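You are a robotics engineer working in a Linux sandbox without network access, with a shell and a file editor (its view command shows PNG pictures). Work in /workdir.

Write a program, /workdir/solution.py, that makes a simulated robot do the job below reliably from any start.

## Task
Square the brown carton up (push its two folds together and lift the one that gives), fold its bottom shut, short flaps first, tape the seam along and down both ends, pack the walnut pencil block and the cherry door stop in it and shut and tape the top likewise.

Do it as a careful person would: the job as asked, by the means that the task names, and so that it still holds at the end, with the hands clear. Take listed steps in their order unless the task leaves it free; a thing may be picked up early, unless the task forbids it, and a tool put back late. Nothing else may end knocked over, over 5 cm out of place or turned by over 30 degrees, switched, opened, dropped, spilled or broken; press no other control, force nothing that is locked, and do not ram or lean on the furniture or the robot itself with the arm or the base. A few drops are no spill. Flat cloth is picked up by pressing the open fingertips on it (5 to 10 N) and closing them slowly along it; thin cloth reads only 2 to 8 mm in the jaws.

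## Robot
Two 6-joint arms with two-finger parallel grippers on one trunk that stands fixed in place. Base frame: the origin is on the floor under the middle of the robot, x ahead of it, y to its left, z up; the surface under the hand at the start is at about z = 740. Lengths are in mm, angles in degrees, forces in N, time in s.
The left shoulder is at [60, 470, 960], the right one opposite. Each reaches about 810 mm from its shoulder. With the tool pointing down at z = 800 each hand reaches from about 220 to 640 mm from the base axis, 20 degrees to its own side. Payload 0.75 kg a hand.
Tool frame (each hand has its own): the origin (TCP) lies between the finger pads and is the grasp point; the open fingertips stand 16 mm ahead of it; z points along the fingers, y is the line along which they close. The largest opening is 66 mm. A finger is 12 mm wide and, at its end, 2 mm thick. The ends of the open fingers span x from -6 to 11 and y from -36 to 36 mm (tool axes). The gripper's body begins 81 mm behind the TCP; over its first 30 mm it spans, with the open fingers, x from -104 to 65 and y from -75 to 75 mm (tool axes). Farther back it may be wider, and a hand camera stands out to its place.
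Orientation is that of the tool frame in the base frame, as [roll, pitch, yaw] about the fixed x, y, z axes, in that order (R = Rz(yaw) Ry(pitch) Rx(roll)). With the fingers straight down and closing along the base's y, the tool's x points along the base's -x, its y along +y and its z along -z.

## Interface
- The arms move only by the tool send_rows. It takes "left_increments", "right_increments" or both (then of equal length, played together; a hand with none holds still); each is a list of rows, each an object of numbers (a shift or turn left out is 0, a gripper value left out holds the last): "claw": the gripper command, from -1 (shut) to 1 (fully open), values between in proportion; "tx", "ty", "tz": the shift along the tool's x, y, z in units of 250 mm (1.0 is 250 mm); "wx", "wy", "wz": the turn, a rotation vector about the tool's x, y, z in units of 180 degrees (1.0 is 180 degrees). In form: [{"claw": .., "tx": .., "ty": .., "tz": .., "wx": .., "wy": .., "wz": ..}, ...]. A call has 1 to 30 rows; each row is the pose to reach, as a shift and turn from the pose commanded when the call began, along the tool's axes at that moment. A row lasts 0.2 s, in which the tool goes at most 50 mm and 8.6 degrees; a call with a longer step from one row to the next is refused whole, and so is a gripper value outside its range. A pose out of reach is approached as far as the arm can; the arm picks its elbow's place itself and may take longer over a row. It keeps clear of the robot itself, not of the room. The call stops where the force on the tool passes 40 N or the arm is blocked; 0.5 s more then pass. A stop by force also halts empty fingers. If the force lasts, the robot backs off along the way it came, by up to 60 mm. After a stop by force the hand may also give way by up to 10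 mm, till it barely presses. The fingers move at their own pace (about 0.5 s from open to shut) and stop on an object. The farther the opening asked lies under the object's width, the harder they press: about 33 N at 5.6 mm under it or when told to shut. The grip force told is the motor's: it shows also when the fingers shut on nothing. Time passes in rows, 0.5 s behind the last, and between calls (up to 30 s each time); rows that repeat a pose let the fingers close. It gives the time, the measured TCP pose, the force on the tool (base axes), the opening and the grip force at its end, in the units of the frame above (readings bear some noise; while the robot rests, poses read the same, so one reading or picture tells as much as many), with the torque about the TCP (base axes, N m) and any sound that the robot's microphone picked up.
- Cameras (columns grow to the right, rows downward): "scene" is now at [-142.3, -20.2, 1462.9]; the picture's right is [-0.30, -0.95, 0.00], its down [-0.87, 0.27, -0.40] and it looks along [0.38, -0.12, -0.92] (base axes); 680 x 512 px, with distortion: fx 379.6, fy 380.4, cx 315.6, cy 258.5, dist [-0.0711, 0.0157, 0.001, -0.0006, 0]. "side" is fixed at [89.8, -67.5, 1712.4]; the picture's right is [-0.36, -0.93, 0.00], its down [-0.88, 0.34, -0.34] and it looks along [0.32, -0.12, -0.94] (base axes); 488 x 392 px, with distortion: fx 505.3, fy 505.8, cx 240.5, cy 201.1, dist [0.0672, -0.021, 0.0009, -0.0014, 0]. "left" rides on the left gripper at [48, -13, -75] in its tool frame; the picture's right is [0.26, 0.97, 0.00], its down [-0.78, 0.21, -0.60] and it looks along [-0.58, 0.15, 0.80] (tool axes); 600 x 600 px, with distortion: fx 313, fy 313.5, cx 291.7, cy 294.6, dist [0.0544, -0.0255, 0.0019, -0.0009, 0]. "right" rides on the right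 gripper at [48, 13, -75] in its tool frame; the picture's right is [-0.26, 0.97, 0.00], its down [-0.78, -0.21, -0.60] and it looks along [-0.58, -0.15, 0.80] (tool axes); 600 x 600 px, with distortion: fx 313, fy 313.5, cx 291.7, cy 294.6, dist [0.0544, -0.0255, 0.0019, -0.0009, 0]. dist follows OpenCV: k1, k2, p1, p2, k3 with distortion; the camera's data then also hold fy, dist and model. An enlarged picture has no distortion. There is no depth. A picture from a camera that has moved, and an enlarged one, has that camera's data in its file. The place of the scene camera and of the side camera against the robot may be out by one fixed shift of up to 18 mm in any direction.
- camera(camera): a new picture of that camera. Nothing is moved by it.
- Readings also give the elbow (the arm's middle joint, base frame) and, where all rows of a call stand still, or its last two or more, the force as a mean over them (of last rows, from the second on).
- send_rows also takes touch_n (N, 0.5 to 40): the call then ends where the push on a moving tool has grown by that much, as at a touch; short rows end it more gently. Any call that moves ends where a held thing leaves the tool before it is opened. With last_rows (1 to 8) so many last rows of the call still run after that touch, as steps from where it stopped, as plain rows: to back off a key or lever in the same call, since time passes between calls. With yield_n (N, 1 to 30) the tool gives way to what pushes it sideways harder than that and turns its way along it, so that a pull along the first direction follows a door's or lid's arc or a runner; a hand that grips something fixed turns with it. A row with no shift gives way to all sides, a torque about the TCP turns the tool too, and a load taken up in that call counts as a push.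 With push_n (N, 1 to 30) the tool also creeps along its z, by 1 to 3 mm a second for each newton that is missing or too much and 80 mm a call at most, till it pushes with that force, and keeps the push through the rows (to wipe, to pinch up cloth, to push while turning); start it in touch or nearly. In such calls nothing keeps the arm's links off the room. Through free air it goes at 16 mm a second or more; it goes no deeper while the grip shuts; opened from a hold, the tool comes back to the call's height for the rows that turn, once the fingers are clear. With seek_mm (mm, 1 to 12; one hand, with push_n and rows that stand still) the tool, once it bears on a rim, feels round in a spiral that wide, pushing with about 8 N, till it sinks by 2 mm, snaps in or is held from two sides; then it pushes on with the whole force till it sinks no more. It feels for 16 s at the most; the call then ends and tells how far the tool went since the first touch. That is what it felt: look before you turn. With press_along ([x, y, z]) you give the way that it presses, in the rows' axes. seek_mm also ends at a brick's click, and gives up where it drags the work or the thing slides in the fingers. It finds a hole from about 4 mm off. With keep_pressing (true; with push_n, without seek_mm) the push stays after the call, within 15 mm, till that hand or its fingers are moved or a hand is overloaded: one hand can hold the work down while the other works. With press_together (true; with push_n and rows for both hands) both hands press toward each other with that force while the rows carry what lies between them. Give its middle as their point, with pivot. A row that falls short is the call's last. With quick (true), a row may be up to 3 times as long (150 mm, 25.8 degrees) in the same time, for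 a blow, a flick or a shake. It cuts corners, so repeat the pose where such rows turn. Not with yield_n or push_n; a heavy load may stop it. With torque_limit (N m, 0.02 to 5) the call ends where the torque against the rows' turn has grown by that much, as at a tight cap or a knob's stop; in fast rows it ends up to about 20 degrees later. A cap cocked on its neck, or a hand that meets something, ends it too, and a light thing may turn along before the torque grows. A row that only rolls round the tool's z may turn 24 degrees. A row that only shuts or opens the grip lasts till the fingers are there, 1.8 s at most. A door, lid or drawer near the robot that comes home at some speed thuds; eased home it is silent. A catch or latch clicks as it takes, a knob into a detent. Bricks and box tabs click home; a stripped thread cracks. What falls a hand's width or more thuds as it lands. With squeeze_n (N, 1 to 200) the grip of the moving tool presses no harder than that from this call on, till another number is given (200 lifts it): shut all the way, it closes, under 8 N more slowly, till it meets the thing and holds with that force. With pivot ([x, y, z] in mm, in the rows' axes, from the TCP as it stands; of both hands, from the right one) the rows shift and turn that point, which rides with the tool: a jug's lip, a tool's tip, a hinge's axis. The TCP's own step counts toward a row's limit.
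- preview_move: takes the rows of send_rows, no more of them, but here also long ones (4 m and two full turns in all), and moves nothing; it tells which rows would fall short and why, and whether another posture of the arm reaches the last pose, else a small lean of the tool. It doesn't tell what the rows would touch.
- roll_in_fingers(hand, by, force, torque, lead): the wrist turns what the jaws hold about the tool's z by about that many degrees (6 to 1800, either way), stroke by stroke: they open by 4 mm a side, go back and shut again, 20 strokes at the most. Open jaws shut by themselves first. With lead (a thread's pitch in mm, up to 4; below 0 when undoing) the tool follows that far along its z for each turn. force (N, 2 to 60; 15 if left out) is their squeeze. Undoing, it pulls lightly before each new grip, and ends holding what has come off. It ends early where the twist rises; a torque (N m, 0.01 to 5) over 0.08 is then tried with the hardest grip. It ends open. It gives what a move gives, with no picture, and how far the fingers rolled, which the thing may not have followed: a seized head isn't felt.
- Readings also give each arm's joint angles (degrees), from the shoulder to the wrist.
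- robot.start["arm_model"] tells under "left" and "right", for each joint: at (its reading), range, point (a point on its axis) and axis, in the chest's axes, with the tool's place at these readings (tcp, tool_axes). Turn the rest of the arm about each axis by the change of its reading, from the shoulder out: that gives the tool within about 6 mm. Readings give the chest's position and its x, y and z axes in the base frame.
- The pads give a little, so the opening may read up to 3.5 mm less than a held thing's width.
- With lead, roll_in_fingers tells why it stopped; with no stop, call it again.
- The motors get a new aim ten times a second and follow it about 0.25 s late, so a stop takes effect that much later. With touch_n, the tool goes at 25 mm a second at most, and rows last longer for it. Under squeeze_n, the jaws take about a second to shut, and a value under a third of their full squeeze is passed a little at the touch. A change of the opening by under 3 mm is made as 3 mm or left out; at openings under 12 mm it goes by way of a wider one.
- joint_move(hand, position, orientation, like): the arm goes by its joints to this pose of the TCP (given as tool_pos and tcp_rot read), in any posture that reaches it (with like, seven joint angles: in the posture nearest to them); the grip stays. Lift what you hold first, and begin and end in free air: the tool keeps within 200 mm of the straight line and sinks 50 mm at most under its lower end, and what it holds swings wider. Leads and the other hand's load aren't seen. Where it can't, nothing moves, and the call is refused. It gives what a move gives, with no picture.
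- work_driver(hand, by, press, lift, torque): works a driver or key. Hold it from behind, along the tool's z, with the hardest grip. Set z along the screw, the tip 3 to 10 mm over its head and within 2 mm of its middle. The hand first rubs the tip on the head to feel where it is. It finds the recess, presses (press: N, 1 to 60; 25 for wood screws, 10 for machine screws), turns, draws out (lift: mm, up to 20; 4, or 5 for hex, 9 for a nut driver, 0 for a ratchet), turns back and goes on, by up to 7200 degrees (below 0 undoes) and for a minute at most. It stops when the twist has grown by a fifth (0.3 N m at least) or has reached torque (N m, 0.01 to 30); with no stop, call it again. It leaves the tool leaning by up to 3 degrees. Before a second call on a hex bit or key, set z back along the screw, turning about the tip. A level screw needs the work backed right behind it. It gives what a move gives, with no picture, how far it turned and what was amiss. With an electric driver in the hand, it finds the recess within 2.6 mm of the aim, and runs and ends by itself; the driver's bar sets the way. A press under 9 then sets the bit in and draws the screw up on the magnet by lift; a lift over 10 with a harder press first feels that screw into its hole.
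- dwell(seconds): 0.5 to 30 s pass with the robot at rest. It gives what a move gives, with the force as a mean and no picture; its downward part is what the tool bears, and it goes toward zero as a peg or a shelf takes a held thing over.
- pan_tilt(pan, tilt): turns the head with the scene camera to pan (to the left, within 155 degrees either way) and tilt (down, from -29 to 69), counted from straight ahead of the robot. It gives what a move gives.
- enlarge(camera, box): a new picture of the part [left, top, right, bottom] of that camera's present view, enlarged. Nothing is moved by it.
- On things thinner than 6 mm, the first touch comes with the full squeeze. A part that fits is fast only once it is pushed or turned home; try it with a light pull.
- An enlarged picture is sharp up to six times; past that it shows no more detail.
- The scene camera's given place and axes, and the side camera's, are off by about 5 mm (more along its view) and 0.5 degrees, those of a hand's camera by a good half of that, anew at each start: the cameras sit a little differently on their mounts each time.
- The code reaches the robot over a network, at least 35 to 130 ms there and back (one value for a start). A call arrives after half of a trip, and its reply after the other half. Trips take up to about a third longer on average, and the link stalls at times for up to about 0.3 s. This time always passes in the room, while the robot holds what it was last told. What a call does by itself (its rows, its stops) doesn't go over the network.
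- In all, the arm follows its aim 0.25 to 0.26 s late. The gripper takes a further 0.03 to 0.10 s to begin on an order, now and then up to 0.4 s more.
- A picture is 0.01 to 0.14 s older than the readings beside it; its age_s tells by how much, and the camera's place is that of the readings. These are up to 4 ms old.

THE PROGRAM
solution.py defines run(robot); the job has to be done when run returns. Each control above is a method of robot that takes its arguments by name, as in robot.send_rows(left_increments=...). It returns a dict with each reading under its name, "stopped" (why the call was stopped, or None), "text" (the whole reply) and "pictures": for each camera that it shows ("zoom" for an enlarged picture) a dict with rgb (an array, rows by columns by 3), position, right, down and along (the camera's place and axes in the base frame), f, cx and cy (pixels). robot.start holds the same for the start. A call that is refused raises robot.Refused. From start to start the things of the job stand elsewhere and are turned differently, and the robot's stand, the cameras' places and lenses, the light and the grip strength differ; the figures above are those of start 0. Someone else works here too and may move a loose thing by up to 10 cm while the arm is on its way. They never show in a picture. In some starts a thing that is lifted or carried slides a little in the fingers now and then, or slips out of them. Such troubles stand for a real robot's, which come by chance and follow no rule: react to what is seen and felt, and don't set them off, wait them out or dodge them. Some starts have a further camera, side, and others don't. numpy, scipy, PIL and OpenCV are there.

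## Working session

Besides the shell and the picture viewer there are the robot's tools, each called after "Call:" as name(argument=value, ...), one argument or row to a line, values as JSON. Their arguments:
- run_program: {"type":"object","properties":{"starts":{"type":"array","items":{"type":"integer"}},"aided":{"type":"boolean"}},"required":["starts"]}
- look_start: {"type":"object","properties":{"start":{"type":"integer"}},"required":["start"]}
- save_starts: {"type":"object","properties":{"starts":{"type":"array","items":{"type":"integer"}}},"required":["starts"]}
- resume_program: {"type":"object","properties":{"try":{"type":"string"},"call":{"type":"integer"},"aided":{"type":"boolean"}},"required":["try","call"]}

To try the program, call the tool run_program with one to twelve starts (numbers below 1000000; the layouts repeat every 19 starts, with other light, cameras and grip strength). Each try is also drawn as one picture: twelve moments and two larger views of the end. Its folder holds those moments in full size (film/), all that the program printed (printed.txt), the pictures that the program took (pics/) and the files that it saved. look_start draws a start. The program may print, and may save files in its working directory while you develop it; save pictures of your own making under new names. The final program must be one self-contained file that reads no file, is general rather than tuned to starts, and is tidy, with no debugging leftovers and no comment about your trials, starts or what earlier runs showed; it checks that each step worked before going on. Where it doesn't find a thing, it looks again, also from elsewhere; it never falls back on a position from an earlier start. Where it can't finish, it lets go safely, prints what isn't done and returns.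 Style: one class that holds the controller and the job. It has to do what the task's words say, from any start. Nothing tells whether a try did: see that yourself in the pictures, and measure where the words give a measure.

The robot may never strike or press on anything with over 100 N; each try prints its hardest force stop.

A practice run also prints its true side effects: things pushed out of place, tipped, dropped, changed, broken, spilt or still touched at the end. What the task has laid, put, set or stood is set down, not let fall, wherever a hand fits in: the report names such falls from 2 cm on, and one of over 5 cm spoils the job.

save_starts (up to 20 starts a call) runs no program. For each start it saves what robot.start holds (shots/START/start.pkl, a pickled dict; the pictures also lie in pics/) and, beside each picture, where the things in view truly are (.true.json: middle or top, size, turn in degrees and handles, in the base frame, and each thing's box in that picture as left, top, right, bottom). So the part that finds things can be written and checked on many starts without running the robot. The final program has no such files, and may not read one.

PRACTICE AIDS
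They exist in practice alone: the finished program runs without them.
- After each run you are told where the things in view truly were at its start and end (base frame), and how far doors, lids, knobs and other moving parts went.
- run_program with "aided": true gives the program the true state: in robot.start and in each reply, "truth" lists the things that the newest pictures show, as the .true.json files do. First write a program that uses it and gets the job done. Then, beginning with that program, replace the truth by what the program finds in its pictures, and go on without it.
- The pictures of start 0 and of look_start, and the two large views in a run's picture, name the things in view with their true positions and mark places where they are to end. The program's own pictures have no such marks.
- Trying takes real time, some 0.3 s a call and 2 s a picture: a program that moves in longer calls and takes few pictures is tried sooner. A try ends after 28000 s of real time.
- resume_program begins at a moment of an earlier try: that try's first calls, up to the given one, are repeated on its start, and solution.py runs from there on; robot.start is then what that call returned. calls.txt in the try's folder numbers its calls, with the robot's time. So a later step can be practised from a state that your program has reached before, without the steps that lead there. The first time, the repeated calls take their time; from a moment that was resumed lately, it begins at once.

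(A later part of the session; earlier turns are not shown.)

Call:
run_program(
  starts=[240,241,242,243,244,245,246,247,248,249,250,251],
)

```text
start 240: the program ran to its end; ended at 2104 s after 909 calls; force stops 0; side effects: none; picture: runs/119_start240/film.png
truly, at the start (base frame, mm): brown carton middle [418.0, -196.0, 742.0], turned -77.0 degrees; walnut pencil block middle [548.0, 84.0, 759.0], turned -54.0 degrees; brown carton inside top [375.0, -206.0, 818.0], turned -77.0 degrees; cherry door stop middle [403.0, 97.0, 757.0], turned -24.0 degrees; brown carton left bottom flap middle [329.0, -185.0, 748.0], turned to 0.0 degrees (shut 90.0, open 0.0); brown carton front bottom flap middle [332.0, -216.0, 742.0], turned to 0.0 degrees (shut 90.0, open 0.0); brown carton left wall middle [411.0, -166.0, 748.0], turned to 2.0 degrees (shut 90.0, open 0.0); brown carton back bottom flap middle [365.0, -362.0, 751.0], turned to 0.0 degrees (shut 90.0, open 0.0); brown carton back wall middle [452.0, -342.0, 751.0], turned to 178.0 degrees (shut 90.0, open 0.0); brown carton left top flap middle [494.0, -147.0, 748.0], turned to 0.0 degrees (shut 90.0, open 0.0); brown carton right bottom flap middle [376.0, -390.0, 744.0], turned to -0.0 degrees (shut 90.0, open 0.0); brown carton front top flap middle [505.0, -175.0, 742.0], turned to 0.0 degrees (shut 90.0, open 0.0); brown carton right wall middle [459.0, -371.0, 744.0], turned to 2.0 degrees (shut 90.0, open 0.0); brown carton back top flap middle [539.0, -322.0, 751.0], turned to 0.0 degrees (shut 90.0, open 0.0); red tape gun middle [493.0, -542.0, 769.0], turned 20.0 degrees
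truly, at the end (base frame, mm): brown carton middle [497.0, -151.0, 792.0], turned -92.0 degrees; walnut pencil block middle [409.0, -92.0, 769.0], turned 177.0 degrees; brown carton inside top [420.0, -149.0, 748.0], turned -92.0 degrees; cherry door stop middle [411.0, -175.0, 763.0], turned -6.0 degrees; red tape gun middle [481.0, -527.0, 769.0], turned 24.0 degrees; blue buffing cloth middle [651.0, 355.0, 758.0], its own corners [[542.0, 326.0, 741.0], [650.0, 352.0, 741.0], [771.0, 422.0, 741.0], [674.0, 291.0, 741.0]], 26% lying open; brown carton right wall middle [417.0, -258.0, 792.0], turned to 88.3 degrees (shut 90.0, open 0.0); brown carton right top flap middle [417.0, -220.0, 839.0], turned to 90.0 degrees (shut 90.0, open 0.0)
truly, parts that move: brown carton left bottom flap turns from 90 (shut) to 0 (open) degrees: 0 at the start, 0 to 137 on the way, 89.7 at the end; brown carton front bottom flap turns from 90 (shut) to 0 (open) degrees: 0 at the start, -1.7 to 90.3 on the way, 90 at the end; brown carton left wall turns from 90 (shut) to 0 (open) degrees: 2 at the start, 2 to 135 on the way, 88.3 at the end; brown carton back bottom flap turns from 90 (shut) to 0 (open) degrees: 0 at the start, -13.2 to 90.3 on the way, 90 at the end; brown carton back wall turns from 90 (shut) to 0 (open) degrees: 178 at the start, 45 to 178 on the way, 91.7 at the end; brown carton left top flap turns from 90 (shut) to 0 (open) degrees: 0 at the start, 0 to 127.9 on the way, 90 at the end; brown carton right bottom flap turns from 90 (shut) to 0 (open) degrees: -0 at the start, -0 to 137.2 on the way, 89.7 at the end; brown carton front top flap turns from 90 (shut) to 0 (open) degrees: 0 at the start, -0.2 to 90.3 on the way, 90.3 at the end
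The carton is packed and taped.

start 241: the program ran to its end; ended at 407 s after 224 calls; force stops 0; side effects: none; picture: runs/119_start241/film.png
truly, at the start (base frame, mm): brown carton middle [426.0, -46.0, 742.0], turned -87.0 degrees; walnut pencil block middle [554.0, 272.0, 759.0], turned 1.0 degrees; brown carton inside top [381.0, -48.0, 818.0], turned -87.0 degrees; cherry door stop middle [388.0, 235.0, 757.0], turned -28.0 degrees; brown carton left bottom flap middle [339.0, -20.0, 748.0], turned to 0.0 degrees (shut 90.0, open 0.0); brown carton front bottom flap middle [337.0, -51.0, 742.0], turned to 0.0 degrees (shut 90.0, open 0.0); brown carton left wall middle [424.0, -16.0, 748.0], turned to 2.0 degrees (shut 90.0, open 0.0); brown carton back bottom flap middle [345.0, -200.0, 751.0], turned to 0.0 degrees (shut 90.0, open 0.0); brown carton back wall middle [434.0, -196.0, 751.0], turned to 178.0 degrees (shut 90.0, open 0.0); brown carton left top flap middle [509.0, -11.0, 748.0], turned to 0.0 degrees (shut 90.0, open 0.0); brown carton front top flap middle [514.0, -41.0, 742.0], turned to 0.0 degrees (shut 90.0, open 0.0); brown carton back top flap middle [522.0, -191.0, 751.0], turned to 0.0 degrees (shut 90.0, open 0.0); carton leaflet middle [750.0, -56.0, 873.0], turned -98.0 degrees
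truly, at the end (base frame, mm): brown carton middle [406.0, -87.0, 742.0], turned -87.0 degrees; walnut pencil block middle [554.0, 272.0, 759.0], turned 1.0 degrees; brown carton inside top [362.0, -89.0, 818.0], turned -87.0 degrees; cherry door stop middle [388.0, 235.0, 757.0], turned -28.0 degrees; red tape gun middle [457.0, -419.0, 769.0], turned -5.0 degrees; brown carton right bottom flap middle [330.0, -271.0, 744.0], turned to -0.0 degrees (shut 90.0, open 0.0); brown carton right wall middle [415.0, -267.0, 744.0], turned to 2.0 degrees (shut 90.0, open 0.0); brown carton back bottom flap middle [325.0, -241.0, 751.0], turned to 0.0 degrees (shut 90.0, open 0.0)
truly, parts that move: brown carton left bottom flap turns from 90 (shut) to 0 (open) degrees: 0 at the start, 0 to 0 on the way, 0 at the end; brown carton front bottom flap turns from 90 (shut) to 0 (open) degrees: 0 at the start, 0 to 0 on the way, 0 at the end; brown carton left wall turns from 90 (shut) to 0 (open) degrees: 2 at the start, 2 to 2 on the way, 2 at the end; brown carton back bottom flap turns from 90 (shut) to 0 (open) degrees: 0 at the start, 0 to 0 on the way, 0 at the end; brown carton back wall turns from 90 (shut) to 0 (open) degrees: 178 at the start, 178 to 178 on the way, 178 at the end; brown carton left top flap turns from 90 (shut) to 0 (open) degrees: 0 at the start, 0 to 0 on the way, 0 at the end; brown carton front top flap turns from 90 (shut) to 0 (open) degrees: 0 at the start, 0 to 0 on the way, 0 at the end; brown carton back top flap turns from 90 (shut) to 0 (open) degrees: 0 at the start, 0 to 0 on the way, 0 at the end
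Trying to square the carton up: the folds are out of reach
Trying to square the carton up: the folds are out of reach
Trying to square the carton up: the folds are out of reach
Trying to square the carton up: the folds are out of reach
Trying to square the carton up: the folds are out of reach
Trying to square the carton up: the folds are out of reach
Trying to square the carton up: the folds are out of reach
Trying to square the carton up: the folds are out of reach
Not done: square the carton up; stand the carton on its top; fold the short bottom flaps; shut the bottom and tape half of it; put the gun back and check the tape; tape the other half of the bottom; put the gun back and check the tape; turn the carton over; pack the pencil block and the door stop; fold the short top flaps; shut the top and tape half of it; put the gun back and check the tape; tape the other half of the top; put the gun back and check the tape; leave the top sealed

start 242: the program ran to its end; ended at 2019 s after 882 calls; force stops 0; side effects: none; picture: runs/119_start242/film.png
truly, at the start (base frame, mm): brown carton middle [345.0, -130.0, 742.0], turned -90.0 degrees; walnut pencil block middle [415.0, 200.0, 759.0], turned -90.0 degrees; brown carton inside top [300.0, -130.0, 818.0], turned -90.0 degrees; cherry door stop middle [293.0, 263.0, 757.0], turned 162.0 degrees; brown carton left wall middle [345.0, -100.0, 748.0], turned to 2.0 degrees (shut 90.0, open 0.0); brown carton left bottom flap middle [260.0, -100.0, 748.0], turned to 0.0 degrees (shut 90.0, open 0.0); brown carton front bottom flap middle [256.0, -130.0, 742.0], turned to 0.0 degrees (shut 90.0, open 0.0); brown carton left top flap middle [430.0, -100.0, 748.0], turned to 0.0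 degrees (shut 90.0, open 0.0); brown carton front top flap middle [434.0, -130.0, 742.0], turned to 0.0 degrees (shut 90.0, open 0.0); brown carton back wall middle [345.0, -280.0, 751.0], turned to 178.0 degrees (shut 90.0, open 0.0); brown carton back bottom flap middle [256.0, -280.0, 751.0], turned to 0.0 degrees (shut 90.0, open 0.0); brown carton back top flap middle [434.0, -280.0, 751.0], turned to 0.0 degrees (shut 90.0, open 0.0); carton leaflet middle [645.0, -130.0, 873.0], turned -90.0 degrees; blue buffing cloth middle [551.0, 405.0, 758.0], its own corners [[442.0, 376.0, 741.0], [550.0, 402.0, 741.0], [671.0, 472.0, 741.0], [574.0, 341.0, 741.0]], 26% lying open; red tape gun middle [365.0, -480.0, 769.0], turned 0.0 degrees
truly, at the end (base frame, mm): brown carton middle [477.0, -149.0, 792.0], turned -93.0 degrees; walnut pencil block middle [392.0, -129.0, 765.0], turned 173.0 degrees; brown carton inside top [401.0, -145.0, 748.0], turned -93.0 degrees; cherry door stop middle [397.0, -171.0, 763.0], turned -3.0 degrees; red tape gun middle [372.0, -470.0, 769.0], turned 4.0 degrees; blue buffing cloth middle [551.0, 405.0, 758.0], its own corners [[442.0, 376.0, 741.0], [550.0, 402.0, 741.0], [671.0, 472.0, 741.0], [574.0, 341.0, 741.0]], 26% lying open; brown carton right wall middle [396.0, -254.0, 792.0], turned to 88.4 degrees (shut 90.0, open 0.0); brown carton right top flap middle [396.0, -216.0, 839.0], turned to 90.0 degrees (shut 90.0, open 0.0); brown carton left wall middle [405.0, -41.0, 792.0], turned to 88.4 degrees (shut 90.0, open 0.0)
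truly, parts that move: brown carton left wall turns from 90 (shut) to 0 (open) degrees: 2 at the start, 2 to 135 on the way, 88.4 at the end; brown carton left bottom flap turns from 90 (shut) to 0 (open) degrees: 0 at the start, -1.6 to 136.9 on the way, 89.7 at the end; brown carton front bottom flap turns from 90 (shut) to 0 (open) degrees: 0 at the start, -0.7 to 90.3 on the way, 90 at the end; brown carton left top flap turns from 90 (shut) to 0 (open) degrees: 0 at the start, 0 to 134.9 on the way, 90 at the end; brown carton front top flap turns from 90 (shut) to 0 (open) degrees: 0 at the start, -0.4 to 90.3 on the way, 90.3 at the end; brown carton back wall turns from 90 (shut) to 0 (open) degrees: 178 at the start, 45 to 178 on the way, 91.6 at the end; brown carton back bottom flap turns from 90 (shut) to 0 (open) degrees: 0 at the start, -13.6 to 90.4 on the way, 90 at the end; brown carton back top flap turns from 90 (shut) to 0 (open) degrees: 0 at the start, -13.4 to 90.3 on the way, 90.3 at the end
The carton is packed and taped.

start 243: the program ran to its end; ended at 2139 s after 973 calls; force stops 1, the hardest at 52 N; side effects: none; picture: runs/119_start243/film.png
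truly, at the start (base frame, mm): brown carton middle [445.0, -130.0, 742.0], turned -90.0 degrees; walnut pencil block middle [553.0, 168.0, 759.0], turned -99.0 degrees; brown carton inside top [400.0, -130.0, 818.0], turned -90.0 degrees; cherry door stop middle [381.0, 168.0, 757.0], turned 78.0 degrees; brown carton back bottom flap middle [356.0, -280.0, 751.0], turned to 0.0 degrees (shut 90.0, open 0.0); brown carton back wall middle [445.0, -280.0, 751.0], turned to 178.0 degrees (shut 90.0, open 0.0); brown carton right bottom flap middle [360.0, -310.0, 744.0], turned to -0.0 degrees (shut 90.0, open 0.0); brown carton front bottom flap middle [356.0, -130.0, 742.0], turned to 0.0 degrees (shut 90.0, open 0.0); brown carton left bottom flap middle [360.0, -100.0, 748.0], turned to 0.0 degrees (shut 90.0, open 0.0); brown carton right wall middle [445.0, -310.0, 744.0], turned to 2.0 degrees (shut 90.0, open 0.0); brown carton left wall middle [445.0, -100.0, 748.0], turned to 2.0 degrees (shut 90.0, open 0.0); brown carton back top flap middle [534.0, -280.0, 751.0], turned to 0.0 degrees (shut 90.0, open 0.0); brown carton right top flap middle [530.0, -310.0, 744.0], turned to -0.0 degrees (shut 90.0, open 0.0); brown carton front top flap middle [534.0, -130.0, 742.0], turned to 0.0 degrees (shut 90.0, open 0.0); brown carton left top flap middle [530.0, -100.0, 748.0], turned to 0.0 degrees (shut 90.0, open 0.0); red tape gun middle [465.0, -480.0, 769.0], turned 0.0 degrees
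truly, at the end (base frame, mm): brown carton middle [488.0, -147.0, 792.0], turned -93.0 degrees; walnut pencil block middle [396.0, -124.0, 765.0], turned 175.0 degrees; brown carton inside top [411.0, -143.0, 748.0], turned -93.0 degrees; cherry door stop middle [404.0, -168.0, 763.0], turned -3.0 degrees; red tape gun middle [462.0, -479.0, 769.0], turned 5.0 degrees; brown carton right wall middle [405.0, -251.0, 792.0], turned to 88.4 degrees (shut 90.0, open 0.0); blue buffing cloth middle [651.0, 405.0, 758.0], its own corners [[542.0, 376.0, 741.0], [650.0, 402.0, 741.0], [771.0, 472.0, 741.0], [674.0, 341.0, 741.0]], 26% lying open; brown carton right top flap middle [406.0, -213.0, 839.0], turned to 90.0 degrees (shut 90.0, open 0.0); brown carton left wall middle [417.0, -38.0, 792.0], turned to 88.4 degrees (shut 90.0, open 0.0)
truly, parts that move: brown carton back bottom flap turns from 90 (shut) to 0 (open) degrees: 0 at the start, -14.7 to 90.3 on the way, 90 at the end; brown carton back wall turns from 90 (shut) to 0 (open) degrees: 178 at the start, 45.4 to 178 on the way, 91.6 at the end; brown carton right bottom flap turns from 90 (shut) to 0 (open) degrees: -0 at the start, -0 to 137.2 on the way, 89.7 at the end; brown carton front bottom flap turns from 90 (shut) to 0 (open) degrees: 0 at the start, -1.9 to 90.3 on the way, 90 at the end; brown carton left bottom flap turns from 90 (shut) to 0 (open) degrees: 0 at the start, 0 to 137.4 on the way, 89.7 at the end; brown carton right wall turns from 90 (shut) to 0 (open) degrees: 2 at the start, 2 to 134.6 on the way, 88.4 at the end; brown carton left wall turns from 90 (shut) to 0 (open) degrees: 2 at the start, 2 to 134.6 on the way, 88.4 at the end; brown carton back top flap turns from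 90 (shut) to 0 (open) degrees: 0 at the start, -14.5 to 90.3 on the way, 90.3 at the end
Trying to square the carton up: a move was stopped: stopped in row 2 (right hand): the force on the tool passed its limit at 52 N (the readings are from after the stop); the commanded pose is now the measured one
Trying to pack the pencil block and the door stop: the door stop has slipped out of the hand
The carton is packed and taped.

start 244: the program ran to its end; ended at 2216 s after 992 calls; force stops 0; side effects: none; picture: runs/119_start244/film.png
truly, at the start (base frame, mm): walnut pencil block middle [579.0, 45.0, 759.0], turned 11.0 degrees; brown carton inside top [476.0, -336.0, 818.0], turned -92.0 degrees; cherry door stop middle [408.0, 71.0, 757.0], turned -91.0 degrees; brown carton left bottom flap middle [437.0, -305.0, 748.0], turned to 0.0 degrees (shut 90.0, open 0.0); brown carton front bottom flap middle [432.0, -335.0, 742.0], turned to 0.0 degrees (shut 90.0, open 0.0); brown carton back bottom flap middle [428.0, -485.0, 751.0], turned to 0.0 degrees (shut 90.0, open 0.0); brown carton left wall middle [521.0, -307.0, 748.0], turned to 2.0 degrees (shut 90.0, open 0.0); brown carton right bottom flap middle [431.0, -515.0, 744.0], turned to -0.0 degrees (shut 90.0, open 0.0); brown carton back wall middle [517.0, -487.0, 751.0], turned to 178.0 degrees (shut 90.0, open 0.0); brown carton right wall middle [516.0, -518.0, 744.0], turned to 2.0 degrees (shut 90.0, open 0.0); brown carton left top flap middle [606.0, -310.0, 748.0], turned to 0.0 degrees (shut 90.0, open 0.0); brown carton front top flap middle [610.0, -340.0, 742.0], turned to 0.0 degrees (shut 90.0, open 0.0); brown carton back top flap middle [606.0, -490.0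, 751.0], turned to 0.0 degrees (shut 90.0, open 0.0); brown carton right top flap middle [601.0, -520.0, 744.0], turned to -0.0 degrees (shut 90.0, open 0.0); red tape gun middle [489.0, -673.0, 769.0], turned -2.0 degrees
truly, at the end (base frame, mm): brown carton middle [452.0, -146.0, 792.0], turned -94.0 degrees; walnut pencil block middle [374.0, -126.0, 765.0], turned -8.0 degrees; brown carton inside top [375.0, -140.0, 748.0], turned -94.0 degrees; cherry door stop middle [373.0, -178.0, 764.0], turned -8.0 degrees; red tape gun middle [492.0, -660.0, 769.0], turned 3.0 degrees; brown carton right wall middle [367.0, -248.0, 792.0], turned to 88.6 degrees (shut 90.0, open 0.0); brown carton right top flap middle [369.0, -210.0, 839.0], turned to 90.0 degrees (shut 90.0, open 0.0); brown carton left wall middle [383.0, -35.0, 792.0], turned to 88.6 degrees (shut 90.0, open 0.0); brown carton left top flap middle [381.0, -73.0, 839.0], turned to 90.0 degrees (shut 90.0, open 0.0)
truly, parts that move: brown carton left bottom flap turns from 90 (shut) to 0 (open) degrees: 0 at the start, 0 to 137.2 on the way, 89.7 at the end; brown carton front bottom flap turns from 90 (shut) to 0 (open) degrees: 0 at the start, -1 to 90.3 on the way, 90 at the end; brown carton back bottom flap turns from 90 (shut) to 0 (open) degrees: 0 at the start, -13.2 to 90.3 on the way, 90 at the end; brown carton left wall turns from 90 (shut) to 0 (open) degrees: 2 at the start, 2 to 134.1 on the way, 88.6 at the end; brown carton right bottom flap turns from 90 (shut) to 0 (open) degrees: -0 at the start, -0 to 136.6 on the way, 89.7 at the end; brown carton back wall turns from 90 (shut) to 0 (open) degrees: 178 at the start, 45.9 to 178 on the way, 91.4 at the end; brown carton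 right wall turns from 90 (shut) to 0 (open) degrees: 2 at the start, 2 to 134.1 on the way, 88.6 at the end; brown carton left top flap turns from 90 (shut) to 0 (open) degrees: 0 at the start, 0 to 131.6 on the way, 90 at the end
Trying to bring the carton within reach: the door stop is no longer where it was
Trying to pack the pencil block and the door stop: the pencil block has slipped out of the hand
The carton is packed and taped.

start 245: the program ran to its end; ended at 2086 s after 940 calls; force stops 0; side effects: none; picture: runs/119_start245/film.png
truly, at the start (base frame, mm): brown carton middle [473.0, -161.0, 742.0], turned -96.0 degrees; walnut pencil block middle [560.0, 239.0, 759.0], turned 33.0 degrees; brown carton inside top [429.0, -156.0, 818.0], turned -96.0 degrees; cherry door stop middle [387.0, 183.0, 757.0], turned -175.0 degrees; brown carton left bottom flap middle [392.0, -122.0, 748.0], turned to 0.0 degrees (shut 90.0, open 0.0); brown carton front bottom flap middle [385.0, -152.0, 742.0], turned to 0.0 degrees (shut 90.0, open 0.0); brown carton left wall middle [477.0, -131.0, 748.0], turned to 2.0 degrees (shut 90.0, open 0.0); brown carton back bottom flap middle [369.0, -301.0, 751.0], turned to 0.0 degrees (shut 90.0, open 0.0); brown carton right bottom flap middle [370.0, -331.0, 744.0], turned to -0.0 degrees (shut 90.0, open 0.0); brown carton back wall middle [458.0, -310.0, 751.0], turned to 178.0 degrees (shut 90.0, open 0.0); brown carton left top flap middle [561.0, -140.0, 748.0], turned to 0.0 degrees (shut 90.0, open 0.0); brown carton front top flap middle [562.0, -171.0, 742.0], turned to 0.0 degrees (shut 90.0, open 0.0); brown carton back top flap middle [546.0, -320.0, 751.0], turned to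 0.0 degrees (shut 90.0, open 0.0)
truly, at the end (base frame, mm): brown carton middle [471.0, -154.0, 792.0], turned -93.0 degrees; walnut pencil block middle [382.0, -128.0, 765.0], turned -3.0 degrees; brown carton inside top [394.0, -150.0, 748.0], turned -93.0 degrees; cherry door stop middle [381.0, -174.0, 763.0], turned -5.0 degrees; red tape gun middle [443.0, -492.0, 769.0], turned -12.0 degrees; brown carton right wall middle [389.0, -258.0, 792.0], turned to 89.1 degrees (shut 90.0, open 0.0); blue buffing cloth middle [651.0, 405.0, 758.0], its own corners [[542.0, 376.0, 741.0], [650.0, 402.0, 741.0], [771.0, 472.0, 741.0], [674.0, 341.0, 741.0]], 26% lying open; brown carton right top flap middle [390.0, -220.0, 839.0], turned to 90.0 degrees (shut 90.0, open 0.0); brown carton left wall middle [400.0, -44.0, 792.0], turned to 89.1 degrees (shut 90.0, open 0.0)
truly, parts that move: brown carton left bottom flap turns from 90 (shut) to 0 (open) degrees: 0 at the start, -0.5 to 136.9 on the way, 89.7 at the end; brown carton front bottom flap turns from 90 (shut) to 0 (open) degrees: 0 at the start, -2.2 to 90.3 on the way, 90 at the end; brown carton left wall turns from 90 (shut) to 0 (open) degrees: 2 at the start, 2 to 135 on the way, 89.1 at the end; brown carton back bottom flap turns from 90 (shut) to 0 (open) degrees: 0 at the start, -14.1 to 90.3 on the way, 90 at the end; brown carton right bottom flap turns from 90 (shut) to 0 (open) degrees: -0 at the start, -0 to 136.9 on the way, 89.7 at the end; brown carton back wall turns from 90 (shut) to 0 (open) degrees: 178 at the start, 45 to 178 on the way, 90.9 at the end; brown carton left top flap turns from 90 (shut) to 0 (open) degrees: 0 at the start, 0 to 135.6 on the way, 90 at the end;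 brown carton front top flap turns from 90 (shut) to 0 (open) degrees: 0 at the start, -1 to 90.3 on the way, 90.3 at the end
Trying to square the carton up: no fold of the carton gives
The carton is packed and taped.

start 246: the program ran to its end; ended at 1950 s after 877 calls; force stops 0; side effects: none; picture: runs/119_start246/film.png
truly, at the start (base frame, mm): brown carton middle [405.0, -165.0, 742.0], turned -94.0 degrees; walnut pencil block middle [480.0, 151.0, 759.0], turned -35.0 degrees; brown carton inside top [360.0, -162.0, 818.0], turned -94.0 degrees; cherry door stop middle [310.0, 54.0, 757.0], turned 175.0 degrees; brown carton back wall middle [395.0, -314.0, 751.0], turned to 178.0 degrees (shut 90.0, open 0.0); brown carton back bottom flap middle [306.0, -308.0, 751.0], turned to 0.0 degrees (shut 90.0, open 0.0); brown carton back top flap middle [484.0, -320.0, 751.0], turned to 0.0 degrees (shut 90.0, open 0.0); brown carton right bottom flap middle [308.0, -339.0, 744.0], turned to -0.0 degrees (shut 90.0, open 0.0); brown carton left wall middle [407.0, -135.0, 748.0], turned to 2.0 degrees (shut 90.0, open 0.0); brown carton front bottom flap middle [316.0, -159.0, 742.0], turned to 0.0 degrees (shut 90.0, open 0.0); brown carton left bottom flap middle [322.0, -129.0, 748.0], turned to 0.0 degrees (shut 90.0, open 0.0); brown carton front top flap middle [494.0, -171.0, 742.0], turned to 0.0 degrees (shut 90.0, open 0.0); brown carton left top flap middle [492.0, -140.0, 748.0], turned to 0.0 degrees (shut 90.0, open 0.0); carton leaflet middle [695.0, -230.0, 873.0], turned -90.0 degrees; red tape gun middle [415.0, -580.0, 769.0], turned 0.0 degrees
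truly, at the end (base frame, mm): brown carton middle [475.0, -154.0, 792.0], turned -94.0 degrees; walnut pencil block middle [396.0, -127.0, 765.0], turned 176.0 degrees; brown carton inside top [398.0, -149.0, 748.0], turned -94.0 degrees; cherry door stop middle [393.0, -171.0, 763.0], turned -3.0 degrees; red tape gun middle [419.0, -574.0, 769.0], turned 3.0 degrees; blue buffing cloth middle [601.0, 305.0, 758.0], its own corners [[492.0, 276.0, 741.0], [600.0, 302.0, 741.0], [721.0, 372.0, 741.0], [624.0, 241.0, 741.0]], 26% lying open; brown carton right wall middle [390.0, -256.0, 792.0], turned to 89.5 degrees (shut 90.0, open 0.0); brown carton right top flap middle [393.0, -218.0, 839.0], turned to 90.0 degrees (shut 90.0, open 0.0); brown carton left wall middle [405.0, -43.0, 792.0], turned to 89.5 degrees (shut 90.0, open 0.0)
truly, parts that move: brown carton back wall turns from 90 (shut) to 0 (open) degrees: 178 at the start, 45 to 178 on the way, 90.5 at the end; brown carton back bottom flap turns from 90 (shut) to 0 (open) degrees: 0 at the start, -14.3 to 90.3 on the way, 90 at the end; brown carton back top flap turns from 90 (shut) to 0 (open) degrees: 0 at the start, -14.5 to 90.3 on the way, 90.3 at the end; brown carton right bottom flap turns from 90 (shut) to 0 (open) degrees: -0 at the start, -0 to 137 on the way, 89.7 at the end; brown carton left wall turns from 90 (shut) to 0 (open) degrees: 2 at the start, 2 to 135 on the way, 89.5 at the end; brown carton front bottom flap turns from 90 (shut) to 0 (open) degrees: 0 at the start, -2.2 to 90.3 on the way, 90 at the end; brown carton left bottom flap turns from 90 (shut) to 0 (open) degrees: 0 at the start, 0 to 137.6 on the way, 89.7 at the end; brown carton front top flap turns from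 90 (shut) to 0 (open) degrees: 0 at the start, -2 to 90.3 on the way, 90.3 at the end
The carton is packed and taped.

start 247: the program ran to its end; ended at 2036 s after 910 calls; force stops 0; side effects: none; picture: runs/119_start247/film.png
truly, at the start (base frame, mm): brown carton middle [345.0, -280.0, 742.0], turned -90.0 degrees; walnut pencil block middle [436.0, 89.0, 759.0], turned 95.0 degrees; brown carton inside top [300.0, -280.0, 818.0], turned -90.0 degrees; cherry door stop middle [293.0, 77.0, 757.0], turned -125.0 degrees; brown carton back wall middle [345.0, -430.0, 751.0], turned to 178.0 degrees (shut 90.0, open 0.0); brown carton back top flap middle [434.0, -430.0, 751.0], turned to 0.0 degrees (shut 90.0, open 0.0); brown carton back bottom flap middle [256.0, -430.0, 751.0], turned to 0.0 degrees (shut 90.0, open 0.0); red tape gun middle [365.0, -630.0, 769.0], turned 0.0 degrees; brown carton left wall middle [345.0, -250.0, 748.0], turned to 2.0 degrees (shut 90.0, open 0.0); brown carton front top flap middle [434.0, -280.0, 742.0], turned to 0.0 degrees (shut 90.0, open 0.0); brown carton front bottom flap middle [256.0, -280.0, 742.0], turned to 0.0 degrees (shut 90.0, open 0.0); brown carton left top flap middle [430.0, -250.0, 748.0], turned to 0.0 degrees (shut 90.0, open 0.0); brown carton left bottom flap middle [260.0, -250.0, 748.0], turned to 0.0 degrees (shut 90.0, open 0.0); carton leaflet middle [645.0, -280.0, 873.0], turned -90.0 degrees
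truly, at the end (base frame, mm): brown carton middle [464.0, -151.0, 792.0], turned -94.0 degrees; walnut pencil block middle [377.0, -127.0, 765.0], turned -8.0 degrees; brown carton inside top [388.0, -146.0, 748.0], turned -94.0 degrees; cherry door stop middle [377.0, -170.0, 763.0], turned -5.0 degrees; red tape gun middle [365.0, -627.0, 769.0], turned 5.0 degrees; blue buffing cloth middle [551.0, 255.0, 758.0], its own corners [[442.0, 226.0, 741.0], [550.0, 252.0, 741.0], [671.0, 322.0, 741.0], [574.0, 191.0, 741.0]], 26% lying open; brown carton right wall middle [380.0, -254.0, 792.0], turned to 88.5 degrees (shut 90.0, open 0.0); brown carton right top flap middle [382.0, -216.0, 839.0], turned to 90.0 degrees (shut 90.0, open 0.0); brown carton left wall middle [395.0, -41.0, 792.0], turned to 88.5 degrees (shut 90.0, open 0.0)
truly, parts that move: brown carton back wall turns from 90 (shut) to 0 (open) degrees: 178 at the start, 45 to 178 on the way, 91.5 at the end; brown carton back top flap turns from 90 (shut) to 0 (open) degrees: 0 at the start, -13.6 to 90.3 on the way, 90.3 at the end; brown carton back bottom flap turns from 90 (shut) to 0 (open) degrees: 0 at the start, -13.1 to 90.3 on the way, 90 at the end; brown carton left wall turns from 90 (shut) to 0 (open) degrees: 2 at the start, 2 to 135 on the way, 88.5 at the end; brown carton front top flap turns from 90 (shut) to 0 (open) degrees: 0 at the start, -0.5 to 90.3 on the way, 90.3 at the end; brown carton front bottom flap turns from 90 (shut) to 0 (open) degrees: 0 at the start, -1.8 to 90.3 on the way, 90 at the end; brown carton left top flap turns from 90 (shut) to 0 (open) degrees: 0 at the start, 0 to 136.8 on the way, 90 at the end; brown carton left bottom flap turns from 90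 (shut) to 0 (open) degrees: 0 at the start, 0 to 136.9 on the way, 89.7 at the end
Trying to pack the pencil block and the door stop: the door stop has slipped out of the hand
The carton is packed and taped.

start 248: the program ran to its end; ended at 2072 s after 943 calls; force stops 0; side effects: none; picture: runs/119_start248/film.png
truly, at the start (base frame, mm): brown carton middle [377.0, -370.0, 742.0], turned -54.0 degrees; walnut pencil block middle [551.0, 74.0, 759.0], turned 132.0 degrees; brown carton inside top [341.0, -397.0, 819.0], turned -54.0 degrees; cherry door stop middle [350.0, 52.0, 757.0], turned 126.0 degrees; brown carton left bottom flap middle [291.0, -396.0, 749.0], turned to 0.0 degrees (shut 90.0, open 0.0); brown carton front bottom flap middle [305.0, -422.0, 742.0], turned to 0.0 degrees (shut 90.0, open 0.0); brown carton left wall middle [360.0, -346.0, 749.0], turned to 2.0 degrees (shut 90.0, open 0.0); brown carton left top flap middle [428.0, -296.0, 749.0], turned to 0.0 degrees (shut 90.0, open 0.0); brown carton back bottom flap middle [393.0, -544.0, 751.0], turned to 0.2 degrees (shut 90.0, open 0.0); brown carton front top flap middle [449.0, -318.0, 742.0], turned to 0.0 degrees (shut 90.0, open 0.0); brown carton back wall middle [465.0, -492.0, 751.0], turned to 178.0 degrees (shut 90.0, open 0.0); brown carton right bottom flap middle [414.0, -566.0, 744.0], turned to -0.0 degrees (shut 90.0, open 0.0); brown carton back top flap middle [537.0, -440.0, 751.0], turned to 0.0 degrees (shut 90.0, open 0.0); blue buffing cloth middle [651.0, 255.0, 758.0], its own corners [[542.0, 226.0, 741.0], [650.0, 252.0, 741.0], [771.0, 322.0, 741.0], [674.0, 191.0, 741.0]], 26% lying open; red tape gun middle [491.0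, -648.0, 769.0], turned -12.0 degrees
truly, at the end (base frame, mm): brown carton middle [472.0, -152.0, 792.0], turned -93.0 degrees; walnut pencil block middle [386.0, -133.0, 765.0], turned 174.0 degrees; brown carton inside top [396.0, -148.0, 748.0], turned -93.0 degrees; cherry door stop middle [390.0, -183.0, 764.0], turned -5.0 degrees; red tape gun middle [493.0, -637.0, 769.0], turned -9.0 degrees; brown carton right wall middle [390.0, -256.0, 792.0], turned to 88.5 degrees (shut 90.0, open 0.0); brown carton right top flap middle [391.0, -218.0, 839.0], turned to 90.0 degrees (shut 90.0, open 0.0); blue buffing cloth middle [651.0, 255.0, 758.0], its own corners [[542.0, 226.0, 741.0], [650.0, 252.0, 741.0], [771.0, 322.0, 741.0], [674.0, 191.0, 741.0]], 26% lying open; brown carton left wall middle [401.0, -43.0, 792.0], turned to 88.5 degrees (shut 90.0, open 0.0)
truly, parts that move: brown carton left bottom flap turns from 90 (shut) to 0 (open) degrees: 0 at the start, 0 to 136.7 on the way, 89.7 at the end; brown carton front bottom flap turns from 90 (shut) to 0 (open) degrees: 0 at the start, -1.4 to 90.3 on the way, 90 at the end; brown carton left wall turns from 90 (shut) to 0 (open) degrees: 2 at the start, 2 to 135 on the way, 88.5 at the end; brown carton left top flap turns from 90 (shut) to 0 (open) degrees: 0 at the start, 0 to 132.1 on the way, 90 at the end; brown carton back bottom flap turns from 90 (shut) to 0 (open) degrees: 0.2 at the start, -13.5 to 90.3 on the way, 90 at the end; brown carton front top flap turns from 90 (shut) to 0 (open) degrees: 0 at the start, 0 to 90.3 on the way, 90.3 at the end; brown carton back wall turns from 90 (shut) to 0 (open) degrees: 178 at the start, 45 to 178 on the way, 91.5 at the end; brown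 carton right bottom flap turns from 90 (shut) to 0 (open) degrees: -0 at the start, -0.1 to 136.8 on the way, 89.7 at the end
The carton is packed and taped.

start 249: the program ran to its end; ended at 445 s after 259 calls; force stops 0; side effects: none; picture: runs/119_start249/film.png
truly, at the start (base frame, mm): brown carton middle [369.0, -103.0, 742.0], turned -67.0 degrees; walnut pencil block middle [475.0, 256.0, 759.0], turned 136.0 degrees; brown carton inside top [328.0, -121.0, 818.0], turned -67.0 degrees; cherry door stop middle [298.0, 239.0, 757.0], turned 174.0 degrees; brown carton left bottom flap middle [279.0, -109.0, 748.0], turned to 0.0 degrees (shut 90.0, open 0.0); brown carton front bottom flap middle [287.0, -138.0, 742.0], turned to 0.0 degrees (shut 90.0, open 0.0); brown carton left wall middle [357.0, -75.0, 748.0], turned to 2.0 degrees (shut 90.0, open 0.0); brown carton back bottom flap middle [347.0, -276.0, 751.0], turned to 0.0 degrees (shut 90.0, open 0.0); brown carton back wall middle [428.0, -240.0, 751.0], turned to 178.0 degrees (shut 90.0, open 0.0); brown carton left top flap middle [435.0, -41.0, 748.0], turned to 0.0 degrees (shut 90.0, open 0.0); brown carton right bottom flap middle [363.0, -302.0, 744.0], turned to -0.0 degrees (shut 90.0, open 0.0); brown carton front top flap middle [450.0, -67.0, 742.0], turned to 0.0 degrees (shut 90.0, open 0.0); brown carton back top flap middle [510.0, -205.0, 751.0], turned to 0.0 degrees (shut 90.0, open 0.0); brown carton right top flap middle [518.0, -234.0, 744.0], turned to -0.0 degrees (shut 90.0, open 0.0); red tape gun middle [395.0, -408.0, 769.0], turned -20.0 degrees; blue buffing cloth middle [601.0, 455.0, 758.0], its own corners [[492.0, 426.0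, 741.0], [600.0, 452.0, 741.0], [721.0, 522.0, 741.0], [624.0, 391.0, 741.0]], 26% lying open
truly, at the end (base frame, mm): brown carton middle [372.0, -40.0, 742.0], turned -87.0 degrees; walnut pencil block middle [475.0, 256.0, 759.0], turned 136.0 degrees; brown carton inside top [327.0, -42.0, 818.0], turned -87.0 degrees; cherry door stop middle [298.0, 239.0, 757.0], turned 174.0 degrees; red tape gun middle [395.0, -408.0, 769.0], turned -20.0 degrees; blue buffing cloth middle [601.0, 455.0, 758.0], its own corners [[492.0, 426.0, 741.0], [600.0, 452.0, 741.0], [721.0, 522.0, 741.0], [624.0, 391.0, 741.0]], 26% lying open; brown carton right bottom flap middle [297.0, -224.0, 744.0], turned to 0.1 degrees (shut 90.0, open 0.0); brown carton right wall middle [381.0, -220.0, 744.0], turned to 2.0 degrees (shut 90.0, open 0.0); brown carton left wall middle [370.0, -10.0, 748.0], turned to 2.0 degrees (shut 90.0, open 0.0); brown carton left bottom flap middle [285.0, -14.0, 748.0], turned to 0.0 degrees (shut 90.0, open 0.0); brown carton back bottom flap middle [291.0, -194.0, 751.0], turned to 0.0 degrees (shut 90.0, open 0.0); brown carton left top flap middle [455.0, -5.0, 748.0], turned to 0.4 degrees (shut 90.0, open 0.0)
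truly, parts that move: brown carton left bottom flap turns from 90 (shut) to 0 (open) degrees: 0 at the start, 0 to 0.1 on the way, 0 at the end; brown carton front bottom flap turns from 90 (shut) to 0 (open) degrees: 0 at the start, 0 to 0.3 on the way, 0.2 at the end; brown carton left wall turns from 90 (shut) to 0 (open) degrees: 2 at the start, 2 to 2 on the way, 2 at the end; brown carton back bottom flap turns from 90 (shut) to 0 (open) degrees: 0 at the start, -1.2 to 0 on the way, 0 at the end; brown carton back wall turns from 90 (shut) to 0 (open) degrees: 178 at the start, 178 to 178 on the way, 178 at the end; brown carton left top flap turns from 90 (shut) to 0 (open) degrees: 0 at the start, 0 to 0.4 on the way, 0.4 at the end; brown carton right bottom flap turns from 90 (shut) to 0 (open) degrees: -0 at the start, -0 to 1.4 on the way, 0.1 at the end; brown carton front top flap turns from 90 (shut) to 0 (open) degrees: 0 at the start, 0 to 0.2 on the way, 0 at the end
Trying to square the carton up: no fold of the carton gives
Trying to square the carton up: the folds are out of reach
Trying to square the carton up: the folds are out of reach
Trying to square the carton up: the folds are out of reach
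Trying to square the carton up: the folds are out of reach
Trying to square the carton up: the folds are out of reach
Trying to square the carton up: the folds are out of reach
Trying to square the carton up: the folds are out of reach
Not done: square the carton up; stand the carton on its top; fold the short bottom flaps; shut the bottom and tape half of it; put the gun back and check the tape; tape the other half of the bottom; put the gun back and check the tape; turn the carton over; pack the pencil block and the door stop; fold the short top flaps; shut the top and tape half of it; put the gun back and check the tape; tape the other half of the top; put the gun back and check the tape; leave the top sealed

start 250: the program ran to its end; ended at 2491 s after 1147 calls; force stops 0; side effects: none; picture: runs/119_start250/film.png
truly, at the start (base frame, mm): brown carton middle [434.0, -149.0, 742.0], turned -112.0 degrees; walnut pencil block middle [444.0, 143.0, 759.0], turned -122.0 degrees; brown carton inside top [393.0, -133.0, 818.0], turned -112.0 degrees; cherry door stop middle [318.0, 141.0, 757.0], turned -94.0 degrees; brown carton back bottom flap middle [296.0, -256.0, 751.0], turned to 0.0 degrees (shut 90.0, open 0.0); brown carton back wall middle [379.0, -289.0, 751.0], turned to 178.0 degrees (shut 90.0, open 0.0); brown carton front bottom flap middle [352.0, -117.0, 742.0], turned to 0.0 degrees (shut 90.0, open 0.0); brown carton back top flap middle [461.0, -321.0, 751.0], turned to 0.0 degrees (shut 90.0, open 0.0); brown carton left bottom flap middle [366.0, -90.0, 748.0], turned to 0.0 degrees (shut 90.0, open 0.0); brown carton left wall middle [445.0, -121.0, 748.0], turned to 2.0 degrees (shut 90.0, open 0.0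); brown carton front top flap middle [517.0, -182.0, 742.0], turned to 0.0 degrees (shut 90.0, open 0.0); brown carton left top flap middle [524.0, -153.0, 748.0], turned to 0.0 degrees (shut 90.0, open 0.0); carton leaflet middle [702.0, -127.0, 873.0], turned -106.0 degrees
truly, at the end (base frame, mm): brown carton middle [440.0, -149.0, 792.0], turned -97.0 degrees; walnut pencil block middle [358.0, -123.0, 765.0], turned -8.0 degrees; brown carton inside top [363.0, -140.0, 748.0], turned -97.0 degrees; cherry door stop middle [353.0, -167.0, 763.0], turned -6.0 degrees; red tape gun middle [434.0, -567.0, 769.0], turned 26.0 degrees; blue buffing cloth middle [601.0, 355.0, 758.0], its own corners [[492.0, 326.0, 741.0], [600.0, 352.0, 741.0], [721.0, 422.0, 741.0], [624.0, 291.0, 741.0]], 26% lying open; brown carton right wall middle [350.0, -248.0, 792.0], turned to 88.4 degrees (shut 90.0, open 0.0); brown carton right top flap middle [354.0, -210.0, 839.0], turned to 90.0 degrees (shut 90.0, open 0.0); brown carton left wall middle [376.0, -36.0, 792.0], turned to 88.4 degrees (shut 90.0, open 0.0); brown carton left top flap middle [372.0, -74.0, 839.0], turned to 90.0 degrees (shut 90.0, open 0.0)
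truly, parts that move: brown carton back bottom flap turns from 90 (shut) to 0 (open) degrees: 0 at the start, -13.4 to 90.4 on the way, 90 at the end; brown carton back wall turns from 90 (shut) to 0 (open) degrees: 178 at the start, 45 to 178 on the way, 91.6 at the end; brown carton front bottom flap turns from 90 (shut) to 0 (open) degrees: 0 at the start, -1.8 to 90.3 on the way, 90 at the end; brown carton back top flap turns from 90 (shut) to 0 (open) degrees: 0 at the start, -14.1 to 90.3 on the way, 90.3 at the end; brown carton left bottom flap turns from 90 (shut) to 0 (open) degrees: 0 at the start, -0.4 to 137.1 on the way, 89.7 at the end; brown carton left wall turns from 90 (shut) to 0 (open) degrees: 2 at the start, 2 to 135 on the way, 88.4 at the end; brown carton front top flap turns from 90 (shut) to 0 (open) degrees: 0 at the start, -1.9 to 90.3 on the way, 90.3 at the end; brown carton left top flap turns from 90 (shut) to 0 (open) degrees: 0 at the start, 0 to 134.2 on the way, 90 at the end
Trying to shut the bottom and tape half of it: the tape gun has slipped out of the hand
Trying to shut the bottom and tape half of it: the tape gun has slipped out of the hand
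Trying to shut the bottom and tape half of it: the tape gun has slipped out of the hand
Trying to pack the pencil block and the door stop: the pencil block has slipped out of the hand
The carton is packed and taped.

start 251: the program ran to its end; ended at 2115 s after 938 calls; force stops 0; side effects: none; picture: runs/119_start251/film.png
truly, at the start (base frame, mm): brown carton middle [391.0, -243.0, 742.0], turned -88.0 degrees; walnut pencil block middle [467.0, 45.0, 759.0], turned -92.0 degrees; brown carton inside top [346.0, -245.0, 818.0], turned -88.0 degrees; cherry door stop middle [304.0, 158.0, 757.0], turned -165.0 degrees; brown carton back wall middle [396.0, -393.0, 751.0], turned to 178.0 degrees (shut 90.0, open 0.0); brown carton left wall middle [390.0, -213.0, 748.0], turned to 2.0 degrees (shut 90.0, open 0.0); brown carton back top flap middle [485.0, -390.0, 751.0], turned to 0.0 degrees (shut 90.0, open 0.0); brown carton left bottom flap middle [305.0, -216.0, 748.0], turned to 0.0 degrees (shut 90.0, open 0.0); brown carton back bottom flap middle [308.0, -396.0, 751.0], turned to 0.0 degrees (shut 90.0, open 0.0); red tape gun middle [415.0, -580.0, 769.0], turned 0.0 degrees; brown carton left top flap middle [475.0, -210.0, 748.0], turned to 0.0 degrees (shut 90.0, open 0.0); brown carton front bottom flap middle [302.0, -247.0, 742.0], turned to 0.0 degrees (shut 90.0, open 0.0); brown carton front top flap middle [480.0, -240.0, 742.0], turned to 0.0 degrees (shut 90.0, open 0.0); carton leaflet middle [695.0, -230.0, 873.0], turned -90.0 degrees; blue buffing cloth middle [601.0, 305.0, 758.0], its own corners [[492.0, 276.0, 741.0], [600.0, 302.0, 741.0], [721.0, 372.0, 741.0], [624.0, 241.0, 741.0]], 26% lying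 open
truly, at the end (base frame, mm): brown carton middle [463.0, -144.0, 792.0], turned -92.0 degrees; walnut pencil block middle [373.0, -121.0, 765.0], turned 177.0 degrees; brown carton inside top [386.0, -142.0, 748.0], turned -92.0 degrees; cherry door stop middle [388.0, -166.0, 763.0], turned -2.0 degrees; red tape gun middle [423.0, -577.0, 769.0], turned 4.0 degrees; blue buffing cloth middle [601.0, 305.0, 758.0], its own corners [[492.0, 276.0, 741.0], [600.0, 302.0, 741.0], [721.0, 372.0, 741.0], [624.0, 241.0, 741.0]], 26% lying open; brown carton right wall middle [382.0, -248.0, 792.0], turned to 90.3 degrees (shut 90.0, open 0.0); brown carton right top flap middle [384.0, -210.0, 839.0], turned to 90.0 degrees (shut 90.0, open 0.0); brown carton left wall middle [389.0, -34.0, 792.0], turned to 90.3 degrees (shut 90.0, open 0.0); brown carton left top flap middle [388.0, -73.0, 839.0], turned to 90.0 degrees (shut 90.0, open 0.0)
truly, parts that move: brown carton back wall turns from 90 (shut) to 0 (open) degrees: 178 at the start, 45 to 178 on the way, 89.7 at the end; brown carton left wall turns from 90 (shut) to 0 (open) degrees: 2 at the start, 2 to 135 on the way, 90.3 at the end; brown carton back top flap turns from 90 (shut) to 0 (open) degrees: 0 at the start, -14.8 to 90.3 on the way, 90.3 at the end; brown carton left bottom flap turns from 90 (shut) to 0 (open) degrees: 0 at the start, -0.7 to 137.7 on the way, 89.7 at the end; brown carton back bottom flap turns from 90 (shut) to 0 (open) degrees: 0 at the start, -14.6 to 90.3 on the way, 90 at the end; brown carton left top flap turns from 90 (shut) to 0 (open) degrees: 0 at the start, 0 to 135.7 on the way, 90 at the end; brown carton front bottom flap turns from 90 (shut) to 0 (open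) degrees: 0 at the start, -1.5 to 90.3 on the way, 90 at the end; brown carton front top flap turns from 90 (shut) to 0 (open) degrees: 0 at the start, -1.6 to 90.3 on the way, 90.3 at the end
The carton is packed and taped.
```

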